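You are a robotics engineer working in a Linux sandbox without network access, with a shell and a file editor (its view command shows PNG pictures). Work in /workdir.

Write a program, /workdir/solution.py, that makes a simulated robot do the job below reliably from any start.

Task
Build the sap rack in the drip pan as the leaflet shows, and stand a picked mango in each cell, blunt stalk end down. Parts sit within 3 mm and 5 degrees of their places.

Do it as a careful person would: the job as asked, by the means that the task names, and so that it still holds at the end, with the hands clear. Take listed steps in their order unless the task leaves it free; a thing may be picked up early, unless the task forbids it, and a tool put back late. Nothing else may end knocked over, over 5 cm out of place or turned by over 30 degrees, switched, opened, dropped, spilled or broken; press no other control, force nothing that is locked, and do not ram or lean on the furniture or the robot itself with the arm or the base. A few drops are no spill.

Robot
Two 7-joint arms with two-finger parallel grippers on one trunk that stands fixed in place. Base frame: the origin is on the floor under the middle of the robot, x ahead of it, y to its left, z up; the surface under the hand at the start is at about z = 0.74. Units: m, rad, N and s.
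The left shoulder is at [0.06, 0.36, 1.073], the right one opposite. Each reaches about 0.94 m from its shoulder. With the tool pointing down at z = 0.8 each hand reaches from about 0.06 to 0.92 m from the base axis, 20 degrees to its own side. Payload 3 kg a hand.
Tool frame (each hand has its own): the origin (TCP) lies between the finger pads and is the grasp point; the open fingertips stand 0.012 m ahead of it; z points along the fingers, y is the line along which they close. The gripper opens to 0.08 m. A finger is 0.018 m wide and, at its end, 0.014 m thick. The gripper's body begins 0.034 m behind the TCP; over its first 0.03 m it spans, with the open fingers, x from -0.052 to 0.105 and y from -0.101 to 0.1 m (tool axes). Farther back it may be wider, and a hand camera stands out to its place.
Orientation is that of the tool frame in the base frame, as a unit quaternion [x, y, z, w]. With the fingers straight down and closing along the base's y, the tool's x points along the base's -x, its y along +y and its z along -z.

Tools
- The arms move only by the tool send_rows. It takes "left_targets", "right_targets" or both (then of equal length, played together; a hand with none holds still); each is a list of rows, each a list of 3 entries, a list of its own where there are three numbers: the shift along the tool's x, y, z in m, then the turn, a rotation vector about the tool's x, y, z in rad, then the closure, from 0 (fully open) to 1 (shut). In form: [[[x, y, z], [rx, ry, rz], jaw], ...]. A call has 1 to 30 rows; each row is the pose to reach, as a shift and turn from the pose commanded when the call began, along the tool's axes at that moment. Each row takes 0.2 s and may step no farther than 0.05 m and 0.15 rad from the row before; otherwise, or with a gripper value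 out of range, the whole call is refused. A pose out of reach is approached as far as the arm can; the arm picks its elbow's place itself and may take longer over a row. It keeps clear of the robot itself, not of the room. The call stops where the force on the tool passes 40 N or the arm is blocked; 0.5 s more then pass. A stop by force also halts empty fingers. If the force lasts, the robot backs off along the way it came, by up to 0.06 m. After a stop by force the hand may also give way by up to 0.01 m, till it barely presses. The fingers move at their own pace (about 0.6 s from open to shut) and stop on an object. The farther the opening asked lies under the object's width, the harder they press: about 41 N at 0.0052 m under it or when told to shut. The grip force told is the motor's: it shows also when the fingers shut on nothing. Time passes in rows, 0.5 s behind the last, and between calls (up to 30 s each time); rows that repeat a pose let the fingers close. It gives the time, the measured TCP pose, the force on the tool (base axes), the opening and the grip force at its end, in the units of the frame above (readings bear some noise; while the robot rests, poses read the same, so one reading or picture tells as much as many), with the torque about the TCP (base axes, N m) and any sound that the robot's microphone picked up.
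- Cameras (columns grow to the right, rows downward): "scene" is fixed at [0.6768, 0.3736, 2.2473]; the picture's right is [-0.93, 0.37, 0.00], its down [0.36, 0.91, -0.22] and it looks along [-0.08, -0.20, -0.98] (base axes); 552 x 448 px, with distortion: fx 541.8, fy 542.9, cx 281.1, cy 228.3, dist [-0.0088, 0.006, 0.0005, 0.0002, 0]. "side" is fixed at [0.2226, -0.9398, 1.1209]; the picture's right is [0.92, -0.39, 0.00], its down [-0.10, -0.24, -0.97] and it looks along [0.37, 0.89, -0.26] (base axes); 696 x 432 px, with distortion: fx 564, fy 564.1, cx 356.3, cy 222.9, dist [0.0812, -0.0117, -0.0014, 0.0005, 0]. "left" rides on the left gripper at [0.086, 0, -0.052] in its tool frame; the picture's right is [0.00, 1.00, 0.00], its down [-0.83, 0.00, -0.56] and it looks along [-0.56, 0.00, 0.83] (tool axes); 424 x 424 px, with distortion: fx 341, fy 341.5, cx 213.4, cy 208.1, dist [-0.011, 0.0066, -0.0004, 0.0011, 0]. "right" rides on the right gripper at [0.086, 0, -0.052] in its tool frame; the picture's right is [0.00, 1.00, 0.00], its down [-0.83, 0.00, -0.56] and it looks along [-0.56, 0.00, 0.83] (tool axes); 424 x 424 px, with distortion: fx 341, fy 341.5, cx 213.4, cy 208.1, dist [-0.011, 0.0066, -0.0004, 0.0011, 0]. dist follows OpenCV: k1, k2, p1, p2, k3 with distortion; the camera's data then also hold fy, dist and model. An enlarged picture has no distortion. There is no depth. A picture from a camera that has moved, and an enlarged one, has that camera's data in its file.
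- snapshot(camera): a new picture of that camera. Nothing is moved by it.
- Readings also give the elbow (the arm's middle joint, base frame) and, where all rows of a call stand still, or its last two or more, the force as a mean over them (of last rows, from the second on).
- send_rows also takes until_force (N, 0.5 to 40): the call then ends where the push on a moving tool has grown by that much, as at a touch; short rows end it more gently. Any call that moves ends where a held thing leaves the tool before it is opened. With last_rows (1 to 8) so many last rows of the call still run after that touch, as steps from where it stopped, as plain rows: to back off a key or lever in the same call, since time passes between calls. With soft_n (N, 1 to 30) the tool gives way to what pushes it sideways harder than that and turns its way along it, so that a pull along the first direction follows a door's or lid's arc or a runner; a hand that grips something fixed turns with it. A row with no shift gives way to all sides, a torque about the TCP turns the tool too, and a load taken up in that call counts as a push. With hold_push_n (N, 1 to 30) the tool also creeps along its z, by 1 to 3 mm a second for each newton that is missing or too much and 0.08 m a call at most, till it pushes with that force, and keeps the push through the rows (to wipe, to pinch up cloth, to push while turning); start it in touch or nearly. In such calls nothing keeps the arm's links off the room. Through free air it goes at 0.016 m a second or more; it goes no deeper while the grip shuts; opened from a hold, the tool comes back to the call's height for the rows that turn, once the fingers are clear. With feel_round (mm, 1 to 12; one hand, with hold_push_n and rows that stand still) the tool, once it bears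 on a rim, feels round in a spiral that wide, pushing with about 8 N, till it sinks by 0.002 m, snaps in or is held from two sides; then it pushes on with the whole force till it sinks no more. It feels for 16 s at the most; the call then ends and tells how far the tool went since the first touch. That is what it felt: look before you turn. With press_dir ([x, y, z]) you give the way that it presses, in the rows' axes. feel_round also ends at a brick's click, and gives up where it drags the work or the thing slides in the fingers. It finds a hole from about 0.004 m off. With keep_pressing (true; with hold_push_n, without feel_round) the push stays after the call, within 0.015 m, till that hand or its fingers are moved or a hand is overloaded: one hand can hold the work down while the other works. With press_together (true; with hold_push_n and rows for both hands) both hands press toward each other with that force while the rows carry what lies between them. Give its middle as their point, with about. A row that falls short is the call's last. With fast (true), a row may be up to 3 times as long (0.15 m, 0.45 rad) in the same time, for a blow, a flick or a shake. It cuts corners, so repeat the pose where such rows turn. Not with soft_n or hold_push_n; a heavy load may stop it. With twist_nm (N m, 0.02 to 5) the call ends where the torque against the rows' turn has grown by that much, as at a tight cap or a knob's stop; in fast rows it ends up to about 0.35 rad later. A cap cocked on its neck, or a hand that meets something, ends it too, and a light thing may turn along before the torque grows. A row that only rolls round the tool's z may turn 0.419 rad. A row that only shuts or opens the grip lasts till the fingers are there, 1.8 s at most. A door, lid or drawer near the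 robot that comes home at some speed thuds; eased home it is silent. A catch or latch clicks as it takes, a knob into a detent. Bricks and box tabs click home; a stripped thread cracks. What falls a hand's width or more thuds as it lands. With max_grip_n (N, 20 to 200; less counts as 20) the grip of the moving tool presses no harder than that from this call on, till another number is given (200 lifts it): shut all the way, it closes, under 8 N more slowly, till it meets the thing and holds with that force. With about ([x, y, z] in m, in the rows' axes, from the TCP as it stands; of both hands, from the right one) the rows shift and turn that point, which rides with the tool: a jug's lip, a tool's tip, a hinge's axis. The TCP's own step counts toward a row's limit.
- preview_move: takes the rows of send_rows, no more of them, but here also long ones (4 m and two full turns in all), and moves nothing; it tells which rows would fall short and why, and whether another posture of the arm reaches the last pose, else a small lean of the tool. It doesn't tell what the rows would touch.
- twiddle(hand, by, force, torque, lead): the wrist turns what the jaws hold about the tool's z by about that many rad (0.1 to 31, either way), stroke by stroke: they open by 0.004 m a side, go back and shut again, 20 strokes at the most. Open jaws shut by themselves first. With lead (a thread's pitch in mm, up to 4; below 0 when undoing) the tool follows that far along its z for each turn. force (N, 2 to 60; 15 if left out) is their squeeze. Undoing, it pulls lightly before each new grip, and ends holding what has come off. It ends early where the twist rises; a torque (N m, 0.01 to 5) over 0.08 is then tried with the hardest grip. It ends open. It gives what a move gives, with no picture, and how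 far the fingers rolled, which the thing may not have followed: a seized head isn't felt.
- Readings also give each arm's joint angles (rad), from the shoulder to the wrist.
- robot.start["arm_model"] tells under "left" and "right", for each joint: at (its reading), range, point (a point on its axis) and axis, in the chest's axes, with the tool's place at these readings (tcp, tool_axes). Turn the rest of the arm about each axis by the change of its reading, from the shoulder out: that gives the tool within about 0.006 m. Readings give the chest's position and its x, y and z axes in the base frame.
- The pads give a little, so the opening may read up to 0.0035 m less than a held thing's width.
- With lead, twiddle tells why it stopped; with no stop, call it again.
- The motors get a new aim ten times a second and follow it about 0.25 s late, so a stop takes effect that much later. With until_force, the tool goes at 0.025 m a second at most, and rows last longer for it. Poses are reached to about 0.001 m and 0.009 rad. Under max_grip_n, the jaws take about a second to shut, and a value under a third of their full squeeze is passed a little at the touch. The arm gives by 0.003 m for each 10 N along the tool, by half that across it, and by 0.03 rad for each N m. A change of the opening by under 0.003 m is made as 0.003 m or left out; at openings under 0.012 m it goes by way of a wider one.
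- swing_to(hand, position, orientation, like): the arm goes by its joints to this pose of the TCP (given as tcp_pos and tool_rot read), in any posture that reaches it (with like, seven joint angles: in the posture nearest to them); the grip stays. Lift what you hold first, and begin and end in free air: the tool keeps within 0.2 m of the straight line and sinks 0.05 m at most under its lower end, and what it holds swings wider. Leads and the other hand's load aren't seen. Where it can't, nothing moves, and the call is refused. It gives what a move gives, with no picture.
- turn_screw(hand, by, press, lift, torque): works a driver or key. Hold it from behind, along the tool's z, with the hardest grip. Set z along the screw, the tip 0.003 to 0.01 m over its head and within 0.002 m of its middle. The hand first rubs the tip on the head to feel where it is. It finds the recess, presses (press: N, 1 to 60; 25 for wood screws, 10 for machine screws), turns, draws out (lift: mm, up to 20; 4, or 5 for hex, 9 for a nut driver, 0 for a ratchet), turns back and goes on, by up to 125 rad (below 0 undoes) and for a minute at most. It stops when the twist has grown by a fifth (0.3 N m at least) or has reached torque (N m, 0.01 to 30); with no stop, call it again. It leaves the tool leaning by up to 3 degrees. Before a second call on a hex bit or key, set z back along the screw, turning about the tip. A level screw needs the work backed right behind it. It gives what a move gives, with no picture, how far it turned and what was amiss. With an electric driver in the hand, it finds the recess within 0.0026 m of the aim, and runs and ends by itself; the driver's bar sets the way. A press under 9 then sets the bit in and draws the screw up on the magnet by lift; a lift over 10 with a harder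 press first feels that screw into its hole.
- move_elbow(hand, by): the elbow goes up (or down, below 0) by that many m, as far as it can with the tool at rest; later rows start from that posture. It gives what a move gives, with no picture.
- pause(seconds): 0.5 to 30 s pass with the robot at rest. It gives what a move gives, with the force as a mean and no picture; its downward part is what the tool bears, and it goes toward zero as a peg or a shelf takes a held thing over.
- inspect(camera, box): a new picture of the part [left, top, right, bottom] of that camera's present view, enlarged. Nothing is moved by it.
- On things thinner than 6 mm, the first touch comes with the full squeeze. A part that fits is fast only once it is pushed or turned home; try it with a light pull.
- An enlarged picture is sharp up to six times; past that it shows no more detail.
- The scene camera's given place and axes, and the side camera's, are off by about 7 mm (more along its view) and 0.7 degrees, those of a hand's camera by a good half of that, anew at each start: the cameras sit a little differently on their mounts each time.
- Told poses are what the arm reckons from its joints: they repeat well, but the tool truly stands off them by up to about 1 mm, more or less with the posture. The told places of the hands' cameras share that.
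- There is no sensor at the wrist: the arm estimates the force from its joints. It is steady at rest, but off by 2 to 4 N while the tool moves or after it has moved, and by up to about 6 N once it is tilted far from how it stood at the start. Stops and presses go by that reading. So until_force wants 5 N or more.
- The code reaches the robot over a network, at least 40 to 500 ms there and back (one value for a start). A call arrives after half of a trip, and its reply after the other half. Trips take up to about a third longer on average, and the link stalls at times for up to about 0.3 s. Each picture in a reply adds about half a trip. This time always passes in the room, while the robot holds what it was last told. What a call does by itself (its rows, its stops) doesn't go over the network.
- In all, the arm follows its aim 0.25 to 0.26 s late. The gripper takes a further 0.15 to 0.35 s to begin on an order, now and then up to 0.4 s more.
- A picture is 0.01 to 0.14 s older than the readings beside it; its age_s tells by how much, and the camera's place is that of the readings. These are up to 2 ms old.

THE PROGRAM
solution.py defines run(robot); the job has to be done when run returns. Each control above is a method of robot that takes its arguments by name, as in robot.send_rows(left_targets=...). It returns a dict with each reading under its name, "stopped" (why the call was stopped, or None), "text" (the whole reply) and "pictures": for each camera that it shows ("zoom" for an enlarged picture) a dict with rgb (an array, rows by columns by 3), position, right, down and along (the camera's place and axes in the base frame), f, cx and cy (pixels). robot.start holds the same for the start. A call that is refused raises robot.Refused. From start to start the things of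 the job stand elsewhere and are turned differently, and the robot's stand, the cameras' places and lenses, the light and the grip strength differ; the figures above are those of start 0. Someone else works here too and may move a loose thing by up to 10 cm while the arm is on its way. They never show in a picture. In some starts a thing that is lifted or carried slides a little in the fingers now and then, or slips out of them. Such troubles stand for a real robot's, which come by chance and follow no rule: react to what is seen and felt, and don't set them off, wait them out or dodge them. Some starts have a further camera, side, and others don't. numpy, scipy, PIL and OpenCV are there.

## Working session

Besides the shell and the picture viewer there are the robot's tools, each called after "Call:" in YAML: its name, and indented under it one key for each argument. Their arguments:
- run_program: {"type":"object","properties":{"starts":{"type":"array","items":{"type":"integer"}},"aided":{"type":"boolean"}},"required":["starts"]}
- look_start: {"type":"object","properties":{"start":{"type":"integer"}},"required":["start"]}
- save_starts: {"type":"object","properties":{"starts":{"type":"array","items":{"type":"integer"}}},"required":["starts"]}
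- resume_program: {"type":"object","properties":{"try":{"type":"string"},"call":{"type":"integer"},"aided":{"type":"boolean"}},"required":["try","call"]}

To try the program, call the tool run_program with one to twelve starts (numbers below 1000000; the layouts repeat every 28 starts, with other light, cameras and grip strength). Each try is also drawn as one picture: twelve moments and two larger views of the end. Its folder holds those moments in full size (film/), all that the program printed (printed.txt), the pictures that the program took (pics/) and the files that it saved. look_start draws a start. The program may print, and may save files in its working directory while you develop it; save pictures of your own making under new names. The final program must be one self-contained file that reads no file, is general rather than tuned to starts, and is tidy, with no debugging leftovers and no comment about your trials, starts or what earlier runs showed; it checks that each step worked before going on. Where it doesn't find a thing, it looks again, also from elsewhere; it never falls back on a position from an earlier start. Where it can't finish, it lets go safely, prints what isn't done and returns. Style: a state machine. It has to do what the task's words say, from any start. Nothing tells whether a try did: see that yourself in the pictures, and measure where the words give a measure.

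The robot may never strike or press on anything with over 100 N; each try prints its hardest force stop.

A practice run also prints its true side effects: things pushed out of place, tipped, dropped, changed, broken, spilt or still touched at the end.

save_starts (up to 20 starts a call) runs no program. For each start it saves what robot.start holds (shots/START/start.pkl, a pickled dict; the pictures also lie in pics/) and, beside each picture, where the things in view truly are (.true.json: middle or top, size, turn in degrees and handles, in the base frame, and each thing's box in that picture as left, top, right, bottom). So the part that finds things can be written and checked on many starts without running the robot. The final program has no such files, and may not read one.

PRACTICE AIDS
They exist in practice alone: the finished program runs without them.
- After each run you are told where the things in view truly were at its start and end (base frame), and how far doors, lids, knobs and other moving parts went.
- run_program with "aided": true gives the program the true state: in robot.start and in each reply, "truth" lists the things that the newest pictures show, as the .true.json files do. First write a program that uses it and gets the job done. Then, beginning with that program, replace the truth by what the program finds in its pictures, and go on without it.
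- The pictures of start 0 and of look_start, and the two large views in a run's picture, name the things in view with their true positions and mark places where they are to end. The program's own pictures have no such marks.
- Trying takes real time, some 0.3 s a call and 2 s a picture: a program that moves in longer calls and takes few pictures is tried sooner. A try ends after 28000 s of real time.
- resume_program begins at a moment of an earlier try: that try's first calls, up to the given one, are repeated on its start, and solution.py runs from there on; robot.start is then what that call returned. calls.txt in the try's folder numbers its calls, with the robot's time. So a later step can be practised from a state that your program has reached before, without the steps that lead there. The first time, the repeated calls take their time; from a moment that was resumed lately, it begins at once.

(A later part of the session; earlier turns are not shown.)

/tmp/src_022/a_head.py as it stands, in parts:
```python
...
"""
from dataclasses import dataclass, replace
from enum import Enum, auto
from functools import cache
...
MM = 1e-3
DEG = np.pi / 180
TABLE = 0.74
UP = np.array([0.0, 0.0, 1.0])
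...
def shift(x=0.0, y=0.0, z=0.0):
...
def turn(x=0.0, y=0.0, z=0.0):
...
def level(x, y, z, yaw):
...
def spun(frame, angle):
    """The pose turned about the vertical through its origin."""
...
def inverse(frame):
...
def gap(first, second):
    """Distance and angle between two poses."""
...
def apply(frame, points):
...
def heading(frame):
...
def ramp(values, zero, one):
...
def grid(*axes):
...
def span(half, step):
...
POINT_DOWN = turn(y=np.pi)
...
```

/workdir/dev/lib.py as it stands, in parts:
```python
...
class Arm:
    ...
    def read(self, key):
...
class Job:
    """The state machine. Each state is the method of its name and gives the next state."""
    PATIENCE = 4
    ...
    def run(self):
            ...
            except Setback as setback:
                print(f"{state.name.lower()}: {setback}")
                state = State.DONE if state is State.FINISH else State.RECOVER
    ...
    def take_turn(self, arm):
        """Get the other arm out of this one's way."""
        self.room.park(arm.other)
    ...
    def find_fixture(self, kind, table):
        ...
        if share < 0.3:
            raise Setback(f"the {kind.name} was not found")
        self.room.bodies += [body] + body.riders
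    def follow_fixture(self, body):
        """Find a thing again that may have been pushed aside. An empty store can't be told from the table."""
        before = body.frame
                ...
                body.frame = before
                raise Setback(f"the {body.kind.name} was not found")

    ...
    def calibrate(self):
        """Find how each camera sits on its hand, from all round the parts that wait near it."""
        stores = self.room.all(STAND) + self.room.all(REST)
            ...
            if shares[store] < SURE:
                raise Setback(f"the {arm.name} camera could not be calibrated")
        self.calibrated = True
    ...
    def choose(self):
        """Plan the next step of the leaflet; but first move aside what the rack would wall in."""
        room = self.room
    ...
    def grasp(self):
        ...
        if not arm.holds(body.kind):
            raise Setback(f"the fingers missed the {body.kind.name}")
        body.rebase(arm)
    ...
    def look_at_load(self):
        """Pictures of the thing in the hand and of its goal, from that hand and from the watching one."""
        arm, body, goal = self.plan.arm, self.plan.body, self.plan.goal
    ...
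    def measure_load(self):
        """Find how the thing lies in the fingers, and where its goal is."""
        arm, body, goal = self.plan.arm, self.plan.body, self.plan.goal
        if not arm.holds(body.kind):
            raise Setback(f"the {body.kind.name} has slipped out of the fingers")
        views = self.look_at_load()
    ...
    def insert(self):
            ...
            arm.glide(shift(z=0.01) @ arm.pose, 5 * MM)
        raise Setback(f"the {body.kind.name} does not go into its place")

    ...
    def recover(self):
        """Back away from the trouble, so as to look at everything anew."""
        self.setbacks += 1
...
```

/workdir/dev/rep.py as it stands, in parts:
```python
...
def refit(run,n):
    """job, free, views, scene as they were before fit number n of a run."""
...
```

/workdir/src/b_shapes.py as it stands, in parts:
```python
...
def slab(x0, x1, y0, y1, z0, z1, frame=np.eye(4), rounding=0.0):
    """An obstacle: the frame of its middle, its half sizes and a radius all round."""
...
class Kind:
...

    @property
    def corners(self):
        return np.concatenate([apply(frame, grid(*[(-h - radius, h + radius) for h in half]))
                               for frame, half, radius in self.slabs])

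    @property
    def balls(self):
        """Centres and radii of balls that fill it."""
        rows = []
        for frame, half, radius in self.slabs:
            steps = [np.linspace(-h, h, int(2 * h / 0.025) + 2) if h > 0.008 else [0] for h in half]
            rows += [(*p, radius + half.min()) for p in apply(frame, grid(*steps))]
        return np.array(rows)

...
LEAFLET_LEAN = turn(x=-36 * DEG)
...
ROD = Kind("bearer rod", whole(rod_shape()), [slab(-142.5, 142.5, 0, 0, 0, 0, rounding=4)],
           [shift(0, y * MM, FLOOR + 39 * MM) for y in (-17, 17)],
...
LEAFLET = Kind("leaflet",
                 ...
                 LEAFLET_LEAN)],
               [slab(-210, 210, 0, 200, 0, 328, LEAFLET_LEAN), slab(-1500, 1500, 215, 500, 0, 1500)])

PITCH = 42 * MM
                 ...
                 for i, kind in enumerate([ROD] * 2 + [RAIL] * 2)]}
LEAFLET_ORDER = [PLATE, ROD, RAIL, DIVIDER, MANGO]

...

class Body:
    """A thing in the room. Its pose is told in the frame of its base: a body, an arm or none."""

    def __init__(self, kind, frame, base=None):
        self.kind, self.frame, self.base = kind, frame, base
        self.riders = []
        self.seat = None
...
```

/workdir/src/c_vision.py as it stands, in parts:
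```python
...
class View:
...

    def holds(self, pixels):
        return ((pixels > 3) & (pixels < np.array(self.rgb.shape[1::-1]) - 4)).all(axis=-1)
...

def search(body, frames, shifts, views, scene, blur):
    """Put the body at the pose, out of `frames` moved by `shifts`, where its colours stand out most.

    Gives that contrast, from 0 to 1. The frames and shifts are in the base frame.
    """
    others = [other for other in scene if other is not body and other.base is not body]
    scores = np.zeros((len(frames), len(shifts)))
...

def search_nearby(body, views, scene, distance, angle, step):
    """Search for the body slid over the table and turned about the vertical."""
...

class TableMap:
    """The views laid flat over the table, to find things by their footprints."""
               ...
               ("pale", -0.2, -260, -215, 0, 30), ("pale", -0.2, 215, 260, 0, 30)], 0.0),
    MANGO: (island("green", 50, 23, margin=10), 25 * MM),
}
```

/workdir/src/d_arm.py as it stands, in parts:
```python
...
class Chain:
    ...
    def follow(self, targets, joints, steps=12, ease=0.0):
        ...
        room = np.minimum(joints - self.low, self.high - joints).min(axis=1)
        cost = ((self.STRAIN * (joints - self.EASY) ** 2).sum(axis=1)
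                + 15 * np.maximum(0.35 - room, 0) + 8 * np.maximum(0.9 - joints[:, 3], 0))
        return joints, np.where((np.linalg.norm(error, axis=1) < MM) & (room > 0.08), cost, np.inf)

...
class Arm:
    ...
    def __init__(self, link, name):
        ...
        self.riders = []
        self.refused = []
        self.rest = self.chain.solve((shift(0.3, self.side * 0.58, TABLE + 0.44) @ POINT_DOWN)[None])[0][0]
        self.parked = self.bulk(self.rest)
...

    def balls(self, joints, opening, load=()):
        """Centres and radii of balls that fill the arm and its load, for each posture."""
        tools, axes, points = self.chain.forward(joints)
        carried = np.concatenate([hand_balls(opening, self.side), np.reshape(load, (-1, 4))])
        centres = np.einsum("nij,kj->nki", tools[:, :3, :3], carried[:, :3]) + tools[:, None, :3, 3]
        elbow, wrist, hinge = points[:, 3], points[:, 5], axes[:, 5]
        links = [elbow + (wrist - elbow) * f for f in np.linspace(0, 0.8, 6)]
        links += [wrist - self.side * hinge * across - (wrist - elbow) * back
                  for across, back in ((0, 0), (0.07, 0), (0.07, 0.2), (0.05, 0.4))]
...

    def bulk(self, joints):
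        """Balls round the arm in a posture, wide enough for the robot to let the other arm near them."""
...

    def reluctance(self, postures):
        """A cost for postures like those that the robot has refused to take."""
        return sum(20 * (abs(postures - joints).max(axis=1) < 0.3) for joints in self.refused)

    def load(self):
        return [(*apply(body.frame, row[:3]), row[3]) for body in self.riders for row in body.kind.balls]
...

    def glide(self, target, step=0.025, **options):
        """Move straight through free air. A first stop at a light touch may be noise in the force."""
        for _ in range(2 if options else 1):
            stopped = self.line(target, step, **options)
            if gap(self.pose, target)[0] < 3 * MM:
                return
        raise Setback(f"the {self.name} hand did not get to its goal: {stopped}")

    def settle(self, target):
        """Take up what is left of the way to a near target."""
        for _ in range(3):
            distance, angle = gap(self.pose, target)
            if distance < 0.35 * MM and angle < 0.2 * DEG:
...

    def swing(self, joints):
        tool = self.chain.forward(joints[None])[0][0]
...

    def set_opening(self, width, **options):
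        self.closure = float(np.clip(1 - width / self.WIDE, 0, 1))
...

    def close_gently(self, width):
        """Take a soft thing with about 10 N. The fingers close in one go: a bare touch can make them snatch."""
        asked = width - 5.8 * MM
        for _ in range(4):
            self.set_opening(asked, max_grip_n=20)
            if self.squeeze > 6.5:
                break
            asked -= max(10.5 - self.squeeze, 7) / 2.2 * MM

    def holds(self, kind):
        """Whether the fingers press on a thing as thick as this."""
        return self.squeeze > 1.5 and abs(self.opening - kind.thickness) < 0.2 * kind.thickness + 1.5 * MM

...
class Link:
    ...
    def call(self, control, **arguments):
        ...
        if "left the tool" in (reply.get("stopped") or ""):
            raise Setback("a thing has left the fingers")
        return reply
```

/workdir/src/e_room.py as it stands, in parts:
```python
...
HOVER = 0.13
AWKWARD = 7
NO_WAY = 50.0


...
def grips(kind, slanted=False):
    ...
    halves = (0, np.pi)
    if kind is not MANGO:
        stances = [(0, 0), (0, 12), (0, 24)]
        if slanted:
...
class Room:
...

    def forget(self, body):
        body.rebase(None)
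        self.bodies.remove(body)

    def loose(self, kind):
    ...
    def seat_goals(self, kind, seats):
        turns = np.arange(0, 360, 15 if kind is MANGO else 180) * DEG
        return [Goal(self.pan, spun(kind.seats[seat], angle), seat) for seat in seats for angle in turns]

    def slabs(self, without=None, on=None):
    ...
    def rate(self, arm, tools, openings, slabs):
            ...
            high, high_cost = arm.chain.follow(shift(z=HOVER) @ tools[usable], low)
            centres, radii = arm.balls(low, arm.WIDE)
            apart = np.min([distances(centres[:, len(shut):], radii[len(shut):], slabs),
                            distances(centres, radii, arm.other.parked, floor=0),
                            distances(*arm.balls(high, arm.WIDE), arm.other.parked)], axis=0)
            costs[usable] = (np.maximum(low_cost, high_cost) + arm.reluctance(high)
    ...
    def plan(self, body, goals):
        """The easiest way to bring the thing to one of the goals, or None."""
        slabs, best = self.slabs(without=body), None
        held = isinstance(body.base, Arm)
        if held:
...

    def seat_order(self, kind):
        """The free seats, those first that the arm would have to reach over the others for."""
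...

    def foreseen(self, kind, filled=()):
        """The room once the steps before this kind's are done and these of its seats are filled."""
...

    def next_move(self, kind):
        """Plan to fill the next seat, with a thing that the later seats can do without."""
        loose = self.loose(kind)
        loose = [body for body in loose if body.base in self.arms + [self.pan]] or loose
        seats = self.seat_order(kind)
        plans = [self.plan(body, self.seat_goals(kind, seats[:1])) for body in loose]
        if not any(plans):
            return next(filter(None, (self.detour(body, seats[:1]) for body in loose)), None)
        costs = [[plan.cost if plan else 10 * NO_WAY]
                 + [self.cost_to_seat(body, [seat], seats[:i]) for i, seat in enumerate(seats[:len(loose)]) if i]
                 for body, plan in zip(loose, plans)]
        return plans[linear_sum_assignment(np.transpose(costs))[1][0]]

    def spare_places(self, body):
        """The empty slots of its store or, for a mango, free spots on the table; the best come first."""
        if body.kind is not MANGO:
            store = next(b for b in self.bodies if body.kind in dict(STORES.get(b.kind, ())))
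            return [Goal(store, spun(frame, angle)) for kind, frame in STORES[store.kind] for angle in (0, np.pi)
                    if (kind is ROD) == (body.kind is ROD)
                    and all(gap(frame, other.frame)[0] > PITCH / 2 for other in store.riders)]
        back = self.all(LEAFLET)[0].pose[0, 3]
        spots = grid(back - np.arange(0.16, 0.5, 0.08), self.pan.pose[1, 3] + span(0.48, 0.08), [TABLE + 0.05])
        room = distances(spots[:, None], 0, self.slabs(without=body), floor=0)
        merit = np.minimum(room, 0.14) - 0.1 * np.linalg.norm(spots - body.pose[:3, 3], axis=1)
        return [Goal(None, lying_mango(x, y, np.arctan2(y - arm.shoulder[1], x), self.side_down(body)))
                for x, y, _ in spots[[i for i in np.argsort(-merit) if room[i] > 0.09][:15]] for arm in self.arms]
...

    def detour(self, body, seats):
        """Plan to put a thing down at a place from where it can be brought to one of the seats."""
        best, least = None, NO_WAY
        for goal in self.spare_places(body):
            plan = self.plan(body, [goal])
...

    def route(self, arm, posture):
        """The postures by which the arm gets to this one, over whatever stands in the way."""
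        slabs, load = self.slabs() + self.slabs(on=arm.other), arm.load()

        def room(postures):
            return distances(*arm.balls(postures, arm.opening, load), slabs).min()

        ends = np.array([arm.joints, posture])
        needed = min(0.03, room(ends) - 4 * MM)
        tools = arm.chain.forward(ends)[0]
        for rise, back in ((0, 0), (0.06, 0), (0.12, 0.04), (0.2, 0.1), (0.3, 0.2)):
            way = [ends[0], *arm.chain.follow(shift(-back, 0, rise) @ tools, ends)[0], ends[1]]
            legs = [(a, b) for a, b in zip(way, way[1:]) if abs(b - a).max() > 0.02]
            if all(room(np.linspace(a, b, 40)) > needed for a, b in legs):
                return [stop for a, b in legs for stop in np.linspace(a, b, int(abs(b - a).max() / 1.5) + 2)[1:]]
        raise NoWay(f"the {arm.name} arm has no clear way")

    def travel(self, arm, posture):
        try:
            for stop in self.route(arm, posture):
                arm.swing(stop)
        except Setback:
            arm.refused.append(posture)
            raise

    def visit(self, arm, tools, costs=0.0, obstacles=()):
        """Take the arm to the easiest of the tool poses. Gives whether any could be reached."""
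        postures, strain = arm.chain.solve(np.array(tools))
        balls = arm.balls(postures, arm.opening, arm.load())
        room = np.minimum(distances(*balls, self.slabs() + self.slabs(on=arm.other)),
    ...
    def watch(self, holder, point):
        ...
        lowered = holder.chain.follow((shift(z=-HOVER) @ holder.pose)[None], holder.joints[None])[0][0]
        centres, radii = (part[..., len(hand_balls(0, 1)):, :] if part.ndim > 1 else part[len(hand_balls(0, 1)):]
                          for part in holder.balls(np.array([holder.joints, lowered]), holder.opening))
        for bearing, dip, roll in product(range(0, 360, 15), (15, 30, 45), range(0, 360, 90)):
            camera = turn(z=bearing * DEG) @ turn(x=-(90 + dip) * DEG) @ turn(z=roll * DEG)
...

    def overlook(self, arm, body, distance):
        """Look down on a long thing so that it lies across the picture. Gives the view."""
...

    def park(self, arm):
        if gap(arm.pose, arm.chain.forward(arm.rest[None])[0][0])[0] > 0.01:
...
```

View /tmp/a.png

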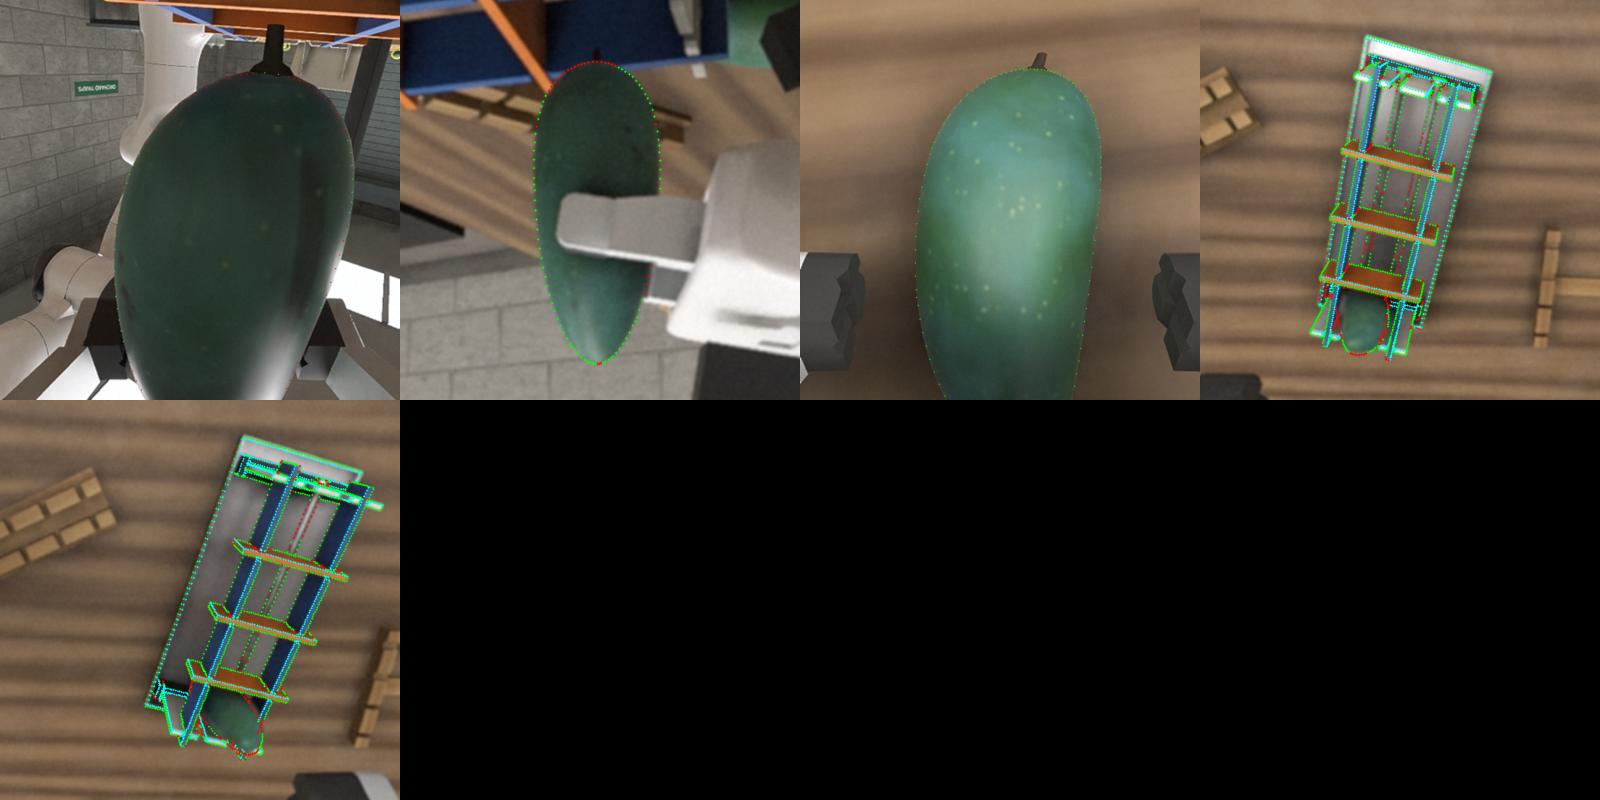

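```bash
cd /workdir && cat > dev/m10.py <<'E'
import sys,glob,re,numpy as np
def lean(t,h):
    c=abs(np.cos(np.radians(t))); bs=np.linspace(0,0.6,601); hs=118*np.sqrt(np.maximum(1-bs**2-c*c,0))+56*bs+50*c
    b=bs[np.argmin(abs(hs[:430]-h))]; return np.degrees(np.arcsin(min(1,np.hypot(b,c)))),np.degrees(np.arcsin(b)),t-90
rows=[]
for d in sorted(sum((glob.glob(f'runs/{p}*') for p in sys.argv[1:]),[])):
    L=open(d+'/debug.txt').read().split('\n')
    T=[l for l in L if 'TRUTH' in l]
    if not T: continue
    M=[([int(x) for x in m[0].split()],int(m[1]),int(m[2]),int(m[3])) for m in re.findall(r'mango \[([^]]*)\] y(-?\d+) t(\d+) h(\d+)',T[0])]
    plan=None
    for i,l in enumerate(L):
        m=re.search(r'plan (\w)\w+ mango seat (\d) cost ([\d.]+) lean (-?\d+) x (-?\d+) camx (\S+) az (-?\d+)',l)
        if m: plan=m
        if '== release' in l: rel=L[i-1]
        if 'mango in pan' in l:
            x=(int(plan[2])-1.5)*69; t=min(M,key=lambda t:abs(t[0][0]-x)+abs(t[0][1])+abs(t[0][2]-100))
            a,b,c=lean(t[2],t[3])
            rows.append((int(plan[7])%180,f"{d[5:8]}/{d[14:]:>2} s{plan[2]} {plan[4]:>2},{plan[5]},{'up' if plan[6][0]=='-' else 'un'} az{plan[7]:>4} true {a:2.0f} ({b:2.0f},{c:3.0f}) est {l.split('lean')[1]:>3} d {t[0][0]-x:4.0f},{t[0][1]:2d},{t[0][2]:3d} Fz {re.search(r'F .*?(\S+) *\]',rel)[1]}"))
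print('\n'.join(r for _,r in sorted(rows)))
E
python3 dev/m10.py 023 024
```

```text
023/ 1 s3  5,-19,up az 180 true  2 ( 1,  2) est   2 d    0, 6,101 Fz 6.9
023/ 3 s2 10,-19,un az   0 true  4 ( 4,  0) est   2 d    2, 0, 98 Fz -0.5
023/ 5 s3  5,-19,up az 180 true  4 ( 3,  3) est   1 d    2, 6,101 Fz -4.2
024/17 s3 20,-19,up az   0 true  4 ( 4,  0) est   0 d    2, 6,101 Fz -1.9
024/18 s3 20,-19,up az   0 true  8 ( 2, -8) est   1 d   -4, 6,101 Fz -2.7
024/10 s2 38,-19,un az-165 true  9 ( 5, -8) est   2 d    6,-1, 99 Fz 4.1
024/17 s2 26,-15,un az-165 true  7 ( 5, -4) est   2 d   -6, 1, 98 Fz -2.7
023/ 3 s3 48,-19,un az  30 true 10 ( 1,-10) est  12 d    2, 8, 98 Fz -2.3
023/ 3 s0 48,-15,un az-135 true 10 ( 0,-10) est  12 d    2,-9, 99 Fz -3.2
023/ 3 s1 48,-15,un az  45 true 11 ( 2,-11) est  12 d   -4, 7, 99 Fz -1.5
024/ 6 s0 26,-15,un az-135 true 15 ( 8,-13) est  16 d    4,-8, 98 Fz 0.8
024/ 9 s1 26,-15,un az-135 true 15 ( 7,-13) est  15 d    6,-7, 99 Fz -0.5
024/10 s3 26,-15,un az  45 true  4 ( 4,  0) est  23 d    2, 0,101 Fz 5.1
024/15 s0 26,-15,un az-135 true 15 ( 8,-13) est  17 d    6,-8, 98 Fz 1.1
024/15 s2 48,-15,un az  45 true 17 ( 9,-15) est  18 d   -6, 8, 99 Fz 0.9
024/18 s2 48,-15,un az  45 true  8 ( 3, -7) est  15 d    6,-1, 99 Fz -0.3
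024/13 s0 10,-15,un az-105 true  7 ( 3, -6) est  16 d    0,-4,101 Fz -0.4
024/18 s0 10,-15,un az-105 true  2 ( 2,  0) est   7 d    0,-1, 98 Fz -0.7
024/19 s3 10,-15,un az  75 true  6 ( 4,  4) est   7 d    2, 7,101 Fz 3.8
023/ 1 s0  5,-19,up az -90 true  5 ( 5,  1) est   5 d    4,-1, 98 Fz 3.9
023/ 5 s0 20,-19,up az -90 true  3 ( 3,  0) est   4 d    6, 1, 98 Fz 0.7
024/ 9 s0 10,-15,un az -90 true  4 ( 3, -1) est   4 d   -0,-5,101 Fz 4.4
024/10 s0  5,-19,up az -90 true 17 (13,-11) est   2 d    6,-7, 97 Fz -2.5
024/12 s3  5,-19,up az  90 true  4 ( 4,  2) est   4 d   -0, 5,102 Fz -0.4
024/17 s0 20,-19,up az -90 true  3 ( 3,  0) est   3 d   -4, 1, 98 Fz -0.6
024/12 s0 10,-15,un az -75 true  3 ( 3,  0) est   5 d   -2,-4,101 Fz 0.7
024/15 s3 20,-15,up az 105 true  4 ( 2,  4) est   6 d    2, 6,101 Fz 0.8
024/19 s0 10,-15,un az -75 true  9 ( 3, -8) est   6 d    2,-6,101 Fz -1.5
023/ 1 s1 26,-15,un az -45 true  2 ( 0, -2) est   3 d   -2, 1,100 Fz -1.2
023/ 1 s2 26,-15,un az -45 true  3 ( 2, -1) est   3 d   -2, 1,100 Fz 0.2
023/ 7 s3 26,-15,un az 135 true  2 ( 1, -2) est   5 d   -2,-1, 98 Fz -6.
024/ 9 s2 48,-15,un az -45 true  9 ( 5, -7) est   3 d    8,-1, 99 Fz -0.4
024/ 9 s3 48,-15,un az -45 true  2 ( 1,  2) est   4 d   -2,-5, 99 Fz 0.1
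024/10 s1 48,-15,un az 135 true  3 ( 2, -1) est   3 d    2, 3, 98 Fz 0.5
024/12 s1 26,-15,un az -45 true  2 ( 0, -2) est   2 d   -2, 3,100 Fz 0.6
024/12 s2 26,-15,un az -45 true  2 ( 1, -2) est   2 d   -2, 2,100 Fz 2.9
024/15 s1 48,-15,un az 135 true  4 ( 2, -4) est   3 d   -2, 3, 99 Fz -0.3
024/18 s1 48,-15,un az 135 true 14 ( 5,-13) est   4 d    4,-8, 99 Fz -0.7
024/19 s1 26,-19,un az -45 true  4 ( 4,  2) est   2 d   -2, 7, 99 Fz -1.9
024/19 s2 48,-15,un az -45 true  1 ( 0, -1) est   3 d   -0, 4,100 Fz -0.4
023/ 5 s2 26,-19,un az -30 true  1 ( 1,  0) est   4 d   -0, 2, 98 Fz -0.3
023/ 7 s2 26,-19,un az -30 true  5 ( 4, -3) est   2 d   -4, 1, 98 Fz 2.9
024/ 6 s1 38,-15,un az 150 true  2 ( 1, -1) est   2 d   -2, 2, 99 Fz 1.7
024/17 s1 26,-19,un az -30 true  3 ( 3,  2) est   2 d    4, 1, 98 Fz 1.3
023/ 5 s1 10,-19,un az -15 true  6 ( 4, -4) est   2 d   -4, 1, 99 Fz 0.5
023/ 7 s0 10,-15,un az -15 true  9 ( 3, -8) est   9 d    6, 3, 99 Fz 3.8
023/ 7 s1 10,-19,un az -15 true  5 ( 3, -4) est   3 d   -4, 2, 99 Fz 2.4
```

```bash
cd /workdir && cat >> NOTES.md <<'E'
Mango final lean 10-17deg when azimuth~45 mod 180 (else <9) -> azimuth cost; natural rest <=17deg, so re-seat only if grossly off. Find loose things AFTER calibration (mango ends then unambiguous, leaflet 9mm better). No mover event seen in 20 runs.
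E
python3 - <<'E'
def sub(path,*pairs):
    s=open(path).read()
    for a,b in pairs:
        assert s.count(a)==1,(path,a,s.count(a))
        s=s.replace(a,b)
    open(path,'w').write(s)
def between(path,a,b,new):
    s=open(path).read(); i=s.index(a); j=s.index(b,i) if b else len(s)
    open(path,'w').write(s[:i]+new+s[j:])
sub('src/a_head.py',("from dataclasses import dataclass, replace\n","from contextlib import suppress\nfrom dataclasses import dataclass, replace\n"))
sub('src/b_shapes.py',
 ("[slab(-210, 210, 0, 200, 0, 328, LEAFLET_LEAN), slab","[slab(-210, 210, 0, 200, 0, 328, LEAFLET_LEAN, 3), slab"),
 ('''class Body:
    """A thing in the room. Its pose is told in the frame of its base: a body, an arm or none."""
''','''class Body:
    """A thing in the room. Its frame is its pose on its base: a body, an arm or none.

    `seat` is the number of its place in the rack, once it has been seen to sit there.
    """
'''))
# ---- vision
between('src/c_vision.py','def search_nearby(','class TableMap','''def nearby(body, distance, angle, step):
    """Frames, shifts and blur to search for the body slid over the table and turned about the vertical."""
    place = body.pose
    radius = np.linalg.norm(body.corners[:, :2] - place[:2, 3], axis=1).max()
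    frames = [spun(place, a) for a in span(angle, 1.5 * step / min(radius, 0.2))]
    return frames, grid(span(distance, step), span(distance, step), [0]), max(0.8 * step, 1.5 * MM)


def slid(body, pivot, along, up, angle):
    """The same for the body slid and turned between two faces, which lie across the pivot's y."""
    frames = [pivot @ turn(y=a) @ inverse(pivot) @ body.pose for a in span(angle, 3 * DEG)]
    return frames, grid(span(along, 2.5 * MM), [0], span(up, 2.5 * MM)) @ pivot[:3, :3].T, 2 * MM


def leaning(body):
    """The same for a mango that leans in its cell."""
    foot = shift(*body.pose[:3, 3] - 0.035 * UP)
    frames = [foot @ turn(x, y) @ inverse(foot) @ body.pose for x, y in grid(*[span(21 * DEG, 7 * DEG)] * 2)]
    return frames, grid(*[span(4 * MM, 2 * MM)] * 3), 2 * MM


def best_fit(body, freedom, frames, views, scene):
    """Fit the body starting from each of the frames and keep the best. Gives its share."""
    results = []
    for body.frame in frames:
        results.append((fit({body: freedom}, views, scene)[body], body.frame))
    share, body.frame = max(results, key=lambda result: result[0])
    return share


def trace(body, freedom, places, views, scene):
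    """Fit the body where it is thought to be; if that leaves doubt, search the other places too."""
    share = fit({body: freedom}, views, scene)[body]
    if share < 0.75:
        first = body.frame
        search(body, places, views, scene)
        share = best_fit(body, freedom, [first, body.frame], views, scene)
    return share


''')
sub('src/c_vision.py',
 ('''def search(body, frames, shifts, views, scene, blur):
    """Put the body at the pose, out of `frames` moved by `shifts`, where its colours stand out most.

    Gives that contrast, from 0 to 1. The frames and shifts are in the base frame.
    """
''','''def search(body, places, views, scene):
    """Put the body where its colours stand out most, and give that contrast, from 0 to 1.

    `places` are frames, shifts for each of them (both in the base frame) and the blur to look with.
    """
    frames, shifts, blur = places
'''),
 ("    MANGO: (island(\"green\", 50, 23, margin=10), 25 * MM),\n","    MANGO: (island(\"green\", 50, 23, margin=10), 25 * MM),\n    ROD: (island(\"grey\", 140, 4, margin=9), 7 * MM),\n"))
# ---- arm
sub('src/d_arm.py',
 ('''        cost = ((self.STRAIN * (joints - self.EASY) ** 2).sum(axis=1)
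                + 15 * np.maximum(0.35 - room, 0) + 8 * np.maximum(0.9 - joints[:, 3], 0))
''','''        wrung, stretched, wrist_straight = abs(joints[:, 0]) - 1.5, 0.9 - joints[:, 3], 0.25 - joints[:, 5]
        cost = ((self.STRAIN * (joints - self.EASY) ** 2).sum(axis=1)
                + (15, 4, 8, 4) @ np.maximum([0.35 - room, wrung, stretched, wrist_straight], 0))
'''),
 ("        self.refused = []\n","        self.grudges = []\n"),
 ('''    @property
    def squeeze(self):
        return float(self.read("grip_force"))
''','''    @property
    def squeeze(self):
        return float(self.read("grip_force"))

    def links(self, joints):
        """Centres and radii of balls that fill the forearm, for each posture."""
        _, axes, points = self.chain.forward(joints)
        elbow, wrist, hinge = points[:, 3], points[:, 5], axes[:, 5]
        centres = [elbow + (wrist - elbow) * f for f in np.linspace(0, 0.8, 6)]
        centres += [wrist - self.side * hinge * across - (wrist - elbow) * back
                    for across, back in ((0, 0), (0.07, 0), (0.07, 0.2), (0.05, 0.4))]
        return np.stack(centres, axis=1), np.array([0.075] * 3 + [0.06] * 3 + [0.058] * 4)
'''))
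between('src/d_arm.py','    def balls(self, joints','    def bulk(','''    def balls(self, joints, opening, load=()):
        """The same for the forearm, the hand and its load."""
        tools, (links, radii) = self.chain.forward(joints)[0], self.links(joints)
        carried = np.concatenate([hand_balls(opening, self.side), np.reshape(load, (-1, 4))])
        centres = np.einsum("nij,kj->nki", tools[:, :3, :3], carried[:, :3]) + tools[:, None, :3, 3]
        return np.concatenate([centres, links], axis=1), np.r_[carried[:, 3], radii]

''')
between('src/d_arm.py','    def reluctance(','    def load(','''    def reluctance(self, postures):
        """A cost for postures like those that have led to trouble."""
        return sum(cost * (abs(postures - joints).max(axis=1) < 0.3) for joints, cost in self.grudges)

''')
between('src/d_arm.py','    def glide(','    def settle(','''    def glide(self, target, step=0.025, **options):
        """Move straight through free air. A stop that leaves no force behind was noise in the reading."""
        force = self.read("force")
        for _ in range(3):
            stopped = self.line(target, step, **options)
            if gap(self.pose, target)[0] < 3 * MM:
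                return
            if stopped and np.linalg.norm(self.read("force") - force) > 5:
                break
        raise Setback(f"the {self.name} hand did not get to its goal: {stopped or 'it fell short'}")

''')
between('src/d_arm.py','    def swing(','    def set_opening(','''    def swing(self, joints, halvings=2):
        """Go to a posture by the joints; in shorter legs if the robot finds no way."""
        tool = self.chain.forward(joints[None])[0][0]
        try:
            reply = self.link.call("swing_to", hand=self.name, position=tool[:3, 3].tolist(),
                                   orientation=Rotation.from_matrix(tool[:3, :3]).as_quat().tolist(),
                                   like=joints.tolist())
        except NoWay:
            if not halvings or abs(joints - self.joints).max() < 0.2:
                raise
            self.swing((self.joints + joints) / 2, halvings - 1)
            self.swing(joints, halvings - 1)
            return
        if reply["stopped"]:
            raise Setback(f"the {self.name} arm was stopped: {reply['stopped']}")

''')
between('src/d_arm.py','    def close_gently(','    def holds(','''    def close_gently(self, width):
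        """Take a soft thing with about 10 N. The fingers close in one go: a bare touch can make them snatch."""
        self.set_opening(width - 6.1 * MM, max_grip_n=20)
        self.tighten()

    def tighten(self):
        """Make a gentle grip that is too loose a little firmer, by the least steps that the gripper makes."""
        for _ in range(3):
            if self.squeeze < 6.5:
                self.set_opening(self.WIDE * (1 - self.closure) - (3.1 + (self.squeeze < 1.5)) * MM)

''')
sub('src/d_arm.py',('''            raise Setback("a thing has left the fingers")''','''            raise Setback("a thing has slipped out of the fingers")'''))
# ---- room
sub('src/e_room.py',
 ("AWKWARD = 7\nNO_WAY = 50.0\n","AWKWARD = 7.0       # costs of plans\nNO_WAY = 50.0\n"),
 ('''    if kind is not MANGO:
        stances''','''    if kind is ROD:     # the higher grips are for one that lies on the table
        return [Grip(turn(y=lean * DEG) @ shift(z=height) @ POINT_DOWN @ turn(z=flip), kind.thickness, 10 * MM,
                     abs(lean) / 8 + (height - kind.grip_height) / MM)
                for lean, height, flip in product(span(24, 12), (kind.grip_height, 6.6 * MM), halves)]
    if kind is not MANGO:
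        stances'''),
 ('''    def forget(self, body):
        body.rebase(None)
        self.bodies.remove(body)
''','''    def add(self, body):
        self.bodies.append(body)
        if body.base:
            body.base.riders.append(body)

    def forget(self, body):
        body.rebase(None)
        self.bodies.remove(body)

    def missing(self, kind):
        return len(self.all(kind)) < len(kind.seats)
'''),
 ('''        turns = np.arange(0, 360, 15 if kind is MANGO else 180) * DEG
        return [Goal(self.pan, spun(kind.seats[seat], angle), seat) for seat in seats for angle in turns]
''','''        """The ways round that a thing can sit. A mango set across the one diagonal of its cell slumps."""
        return [Goal(self.pan, spun(kind.seats[seat], angle * DEG), seat, 2 * ramp(abs(angle % 180 - 45), 35, 10))
                for seat in seats for angle in range(0, 360, 15 if kind is MANGO else 180)]

    def empty_slots(self, kind):
        """The stores and the frames in them that could take a part of this kind."""
        return [(store, frame) for store in self.bodies if kind in dict(STORES.get(store.kind, ()))
                for meant, frame in STORES[store.kind] if (meant is ROD) == (kind is ROD)
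                and all(abs(frame[1, 3] - other.frame[1, 3]) > PITCH / 2 for other in store.riders)]
'''),
 ('''            centres, radii = arm.balls(low, arm.WIDE)
            apart = np.min([distances(centres[:, len(shut):], radii[len(shut):], slabs),
                            distances(centres, radii, arm.other.parked, floor=0),
''','''            apart = np.min([distances(*arm.links(low), slabs),
                            distances(*arm.balls(low, arm.WIDE), arm.other.parked, floor=0),
'''))
between('src/e_room.py','    def seat_order(','    def foreseen(','')
between('src/e_room.py','    def next_move(','        back = self.all(LEAFLET)','''    def next_move(self, kind):
        """Plan to fill the next seat from one end of the rack, with a thing that the later seats can spare."""
        loose, free = self.loose(kind), self.free_seats(kind)
        first = ([body for body in loose if body.base in self.arms]
                 or [body for body in loose if body.base is self.pan] or loose)
        options = []
        for seats in [free, free[::-1]][:len(free)]:
            plans = [self.plan(body, self.seat_goals(kind, seats[:1])) if body in first else None for body in loose]
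            costs = [[plan.cost if plan else NO_WAY * (1 if body in first else 10)
                      for body, plan in zip(loose, plans)]]
            costs += [[min(self.cost_to_seat(body, [seats[i]], seats[:i]), 2 * AWKWARD) for body in loose]
                      for i in range(1, len(loose))]
            rows, columns = linear_sum_assignment(costs)
            options.append((np.array(costs)[rows, columns].sum(), loose[columns[0]], plans[columns[0]], seats[:1]))
        _, body, plan, seats = min(options, key=lambda option: option[0])
        if plan is None:
            return next(filter(None, (self.detour(other, seats) for other in [body] + first)), None)
        return plan.cost > AWKWARD and self.detour(body, seats, plan.cost) or plan

    def spare_places(self, body):
        """The empty slots of its store or, for a mango, free spots on the table; the best come first."""
        if body.kind is not MANGO:
            return [Goal(store, spun(frame, angle)) for store, frame in self.empty_slots(body.kind)
                    for angle in (0, np.pi)]
''')
sub('src/e_room.py',
 ('''    def detour(self, body, seats):
        """Plan to put a thing down at a place from where it can be brought to one of the seats."""
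        best, least = None, NO_WAY
''','''    def detour(self, body, seats, least=NO_WAY):
        """Plan to put a thing down at a place from where it gets to one of the seats at less than this cost."""
        best = None
'''))
between('src/e_room.py','    def route(','    def visit(','''    def route(self, arm, posture):
        """The postures by which the arm gets to this one, over whatever stands in the way."""
        slabs, load, chain = self.slabs() + self.slabs(on=arm.other), arm.load(), arm.chain

        def room(start, end):
            return distances(*arm.balls(np.linspace(start, end, 40), arm.opening, load), slabs).min()

        ends = np.array([arm.joints, posture])
        least = min(0.034, *(room(end, end) for end in ends)) - 4 * MM
        for wanted, (rise, back) in product((0.06, least) if load else (least,),
                                            ((0, 0), (0.06, 0), (0.12, 0.04), (0.2, 0.1), (0.3, 0.2))):
            up, over = ends if not rise else np.clip(
                chain.follow(shift(-back, 0, rise) @ chain.forward(ends)[0], ends)[0],
                chain.low + 0.15, chain.high - 0.15)
            legs = [(a, b, needed) for a, b, needed in ((ends[0], up, least), (up, over, wanted), (over, posture, least))
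                    if abs(b - a).max() > 0.02]
            if all(room(a, b) > needed for a, b, needed in legs):
                return [stop for a, b, _ in legs for stop in np.linspace(a, b, int(abs(b - a).max() / 1.5) + 2)[1:]]
        raise NoWay(f"the {arm.name} arm has no clear way")

    def travel(self, arm, posture):
        try:
            for stop in self.route(arm, posture):
                arm.swing(stop)
        except Setback:
            arm.grudges.append((posture, 2 * AWKWARD))
            raise

''')
sub('src/e_room.py',
 ('''        centres, radii = (part[..., len(hand_balls(0, 1)):, :] if part.ndim > 1 else part[len(hand_balls(0, 1)):]
                          for part in holder.balls(np.array([holder.joints, lowered]), holder.opening))
''','''        centres, radii = holder.links(np.array([holder.joints, lowered]))
'''))
E
cat > src/f_job.py <<'E'
# ---------------------------------------------------------------- the job

SURE, UNSURE = 0.45, 0.3        # shares of a thing's outline that a fit has confirmed
TOUCH = 8                       # N
IN_STORE = leeway(2, 0.5, 0.3, 1.5, 0.3, 0.5)
IN_RACK = leeway(2, 2, 3, 2, 2, 2)
LYING = leeway(10, 10, 0.5, 0.2, 0.5, 8)
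ANYHOW = leeway(5, 5, 5, 10, 10, 10)
UNMOVED = leeway(1.5, 1.5, 0.4, 0.1, 0.1, 0.4)
IN_HAND = {MANGO: leeway(3, 1, 3, 3, 5, 3), ROD: leeway(2, 0.15, 1, 0.01, 2, 0.2)}
FLAT_IN_HAND = leeway(2, 0.15, 2, 0.3, 2, 0.2)


def seat_of(body):
    """The number of the seat that a thing in the pan's frame sits well in, or None."""
    for seat, frame in enumerate(body.kind.seats):
        middle = body.kind.corners.mean(axis=0)
        off = apply(body.frame, middle) - apply(frame, middle)
        along, across = (body.frame[:3, :2] * frame[:3, :2]).sum(axis=0)
        if body.kind is MANGO:
            sits = abs(off[:2]).max() < 18 * MM and abs(off[2]) < 12 * MM and along > np.cos(28 * DEG)
        else:
            axes = [along] if body.kind is ROD else [along, across]
            sits = np.linalg.norm(off) < 2.8 * MM and np.abs(axes).min() > np.cos(4 * DEG)
        if sits:
            return seat
    return None


class State(Enum):
    SURVEY = auto()
    CALIBRATE = auto()
    TAKE_STOCK = auto()
    CHOOSE = auto()
    APPROACH = auto()
    GRASP = auto()
    CARRY = auto()
    INSERT = auto()
    RELEASE = auto()
    CHECK = auto()
    INSPECT = auto()
    RECOVER = auto()
    FINISH = auto()
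    DONE = auto()


class Job:
    """The state machine. Each state is the method of its name and gives the next state."""
    MOST_SETBACKS, MOST_PLANS = 12, 50

    def __init__(self, robot):
        self.arms = Link(robot).arms
        self.room = Room(self.arms)
        self.plan = None
        self.views = []
        self.doubtful = []
        self.calibrated = self.watching = False
        self.setbacks = self.plans = self.failed_inserts = 0

    def run(self):
        state = State.SURVEY
        while state is not State.DONE:
            try:
                state = getattr(self, state.name.lower())()
            except Setback as setback:
                print(f"{state.name.lower()}: {setback}")
                self.setbacks += 1
                state = State.RECOVER if self.setbacks <= self.MOST_SETBACKS else State.FINISH

    @property
    def pan(self):
        return self.room.pan

    @property
    def free_arms(self):
        return [arm for arm in self.arms if not arm.riders]

    def take_turn(self, arm):
        """Get the other arm out of this one's way."""
        self.room.park(arm.other)

    # ------------------------------------------------------------ finding things

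    def survey(self):
        """Look the table over from above, from other places after each setback, and find what stands on it."""
        self.views = []
        wander = 0.04 * np.sin(self.setbacks * np.array([2.0, 1.3, 0]))
        spots = [(0.45, 0.36), (0.72, 0.36), (0.72, 0.1), (0.45, 0.1)]
        if len(self.free_arms) == 1:
            spots += [(0.45, -0.16), (0.72, -0.16)]
        for arm in self.free_arms[::-1]:
            self.take_turn(arm)
            arm.set_opening(arm.WIDE)
            tools = [arm.aim(turn(y=12 * DEG) @ POINT_DOWN, wander + (x, arm.side * y, TABLE), 0.56) for x, y in spots]
            views = [arm.look() for tool in tools if self.room.visit(arm, [tool])]
            if not views:
                raise Setback(f"the {arm.name} camera can't be brought over the table")
            if not self.calibrated:
                arm.cast = colour_cast([view.picture for view in views])
                for view in views:
                    view.classify()
                fit({}, views, [], ROUGH, calibrate=True)
            self.views += views
        if self.calibrated:
            return State.TAKE_STOCK
        self.room.bodies, table = [], TableMap(self.views)
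        for kind in FIXTURES:
            self.find_fixture(kind, table)
        return State.CALIBRATE

    def best_views(self, body):
        def off_centre(view):
            return np.linalg.norm(view.project(body.corners)[0] - view.centre + (0, 40), axis=1).max()

        return sorted(self.views, key=off_centre)[:2]

    def lock_on(self, body, views):
        """Fit a thing that is roughly placed on the table. Its parallel edges can be mistaken for each other."""
        search(body, nearby(body, 15 * MM, 6 * DEG, 3 * MM), views, self.room.bodies)
        starts = [body.frame @ shift(x * MM) for x in ((0, -6, 6) if body.kind is PAN else (0,))]
        return best_fit(body, ON_TABLE, starts, views, self.room.bodies)

    def find_fixture(self, kind, table):
        body = Body(kind, np.eye(4))
        body.riders = [Body(part, frame, body) for part, frame in STORES.get(kind, ())]
        yaws = np.arange(*{PAN: (0, 180), LEAFLET: (-120, -60)}.get(kind, (0, 360)), 3) * DEG
        results = []
        for x, y, yaw in table.find(*FOOTPRINTS[kind], 3, yaws, apart=0.02):
            body.frame = level(x, y, TABLE, yaw)
            results.append((self.lock_on(body, self.best_views(body)), body.frame))
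        share, body.frame = max(results, key=lambda result: result[0], default=(0, body.frame))
        if share < UNSURE:
            raise Setback(f"the {kind.name} was not found")
        self.room.bodies += [body] + body.riders

    def calibrate(self):
        """Find how each camera sits on its hand, from all round the parts that wait near it."""
        stores = self.room.all(STAND) + self.room.all(REST)
        for arm in self.arms:
            self.take_turn(arm)
            store = max(stores, key=lambda body: arm.side * body.pose[1, 3])
            views = []
            for roll in (-70, 0, 70):
                tools = [arm.aim(turn(z=(roll + extra) * DEG) @ turn(y=12 * DEG) @ POINT_DOWN,
                                 store.pose[:3, 3] + 0.04 * UP, 0.3) for extra in (0, -0.4 * roll)]
                if any(self.room.visit(arm, [tool]) for tool in tools):
                    views.append(arm.look())
            if not views:
                raise Setback(f"the {arm.name} camera can't be brought over the {store.kind.name}")
            search(store, nearby(store, 8 * MM, 2 * DEG, 2 * MM), views, self.room.bodies)
            fit({store: ON_TABLE}, views, self.room.bodies, calibrate=True)
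            views += [view for view in self.views if view.arm is arm]
            shares = fit({store: ON_TABLE, self.pan: ON_TABLE}, views, self.room.bodies, calibrate=True)
            if shares[store] < SURE:
                raise Setback(f"the {arm.name} camera could not be calibrated")
        self.calibrated = True
        return State.TAKE_STOCK

    def take_stock(self):
        """Find everything in the survey's views: where it was before or, failing that, where it can have got to."""
        room, table = self.room, TableMap(self.views)
        for kind in FIXTURES:
            self.follow_fixture(*room.all(kind))
        self.examine_rack(self.rack_views())
        for body in [body for kind in LEAFLET_ORDER for body in room.loose(kind)]:
            if body.base is None or body.base not in self.arms + [self.pan] and not self.shows_in_slot(body):
                room.forget(body)
        for kind in LEAFLET_ORDER[:-1]:
            for store, frame in room.empty_slots(kind):
                body = Body(kind, frame, store)
                if room.missing(kind) and self.shows_in_slot(body):
                    room.add(body)
        self.find_rods(table)
        self.find_mangoes(table)
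        self.doubtful = [body for kind in LEAFLET_ORDER for body in room.loose(kind)]
        return State.CHOOSE

    def follow_fixture(self, body):
        """Find a thing again that may have been pushed aside. An empty store can't be told from the table."""
        if not body.pieces():
            return
        before = body.frame
        results = [(self.lock_on(body, self.best_views(body)), body.frame)]
        if results[0][0] < SURE:
            body.frame = before
            search(body, nearby(body, 0.13, 45 * DEG, 8 * MM), self.best_views(body), self.room.bodies)
            results.append((self.lock_on(body, self.best_views(body)), body.frame))
        share, body.frame = max(results, key=lambda result: result[0])
        if share < UNSURE:
            body.frame = before
            if body.kind not in STORES:
                raise Setback(f"the {body.kind.name} was not found")

    def shows_in_slot(self, body):
        """Whether the part is seen in its slot of a store, where it may have slid along."""
        views = self.best_views(body)
        return trace(body, IN_STORE, slid(body, body.pose, 45 * MM, 0, 0), views, self.room.bodies) > UNSURE

    def unclaimed(self, places, height):
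        """Those places on the table's map that no known thing takes up."""
        return ((x, y, yaw) for x, y, yaw in places
                if distances(np.array([[x, y, TABLE + height]]), 0, self.room.slabs(), floor=0) > 0.01)

    def find_rods(self, table):
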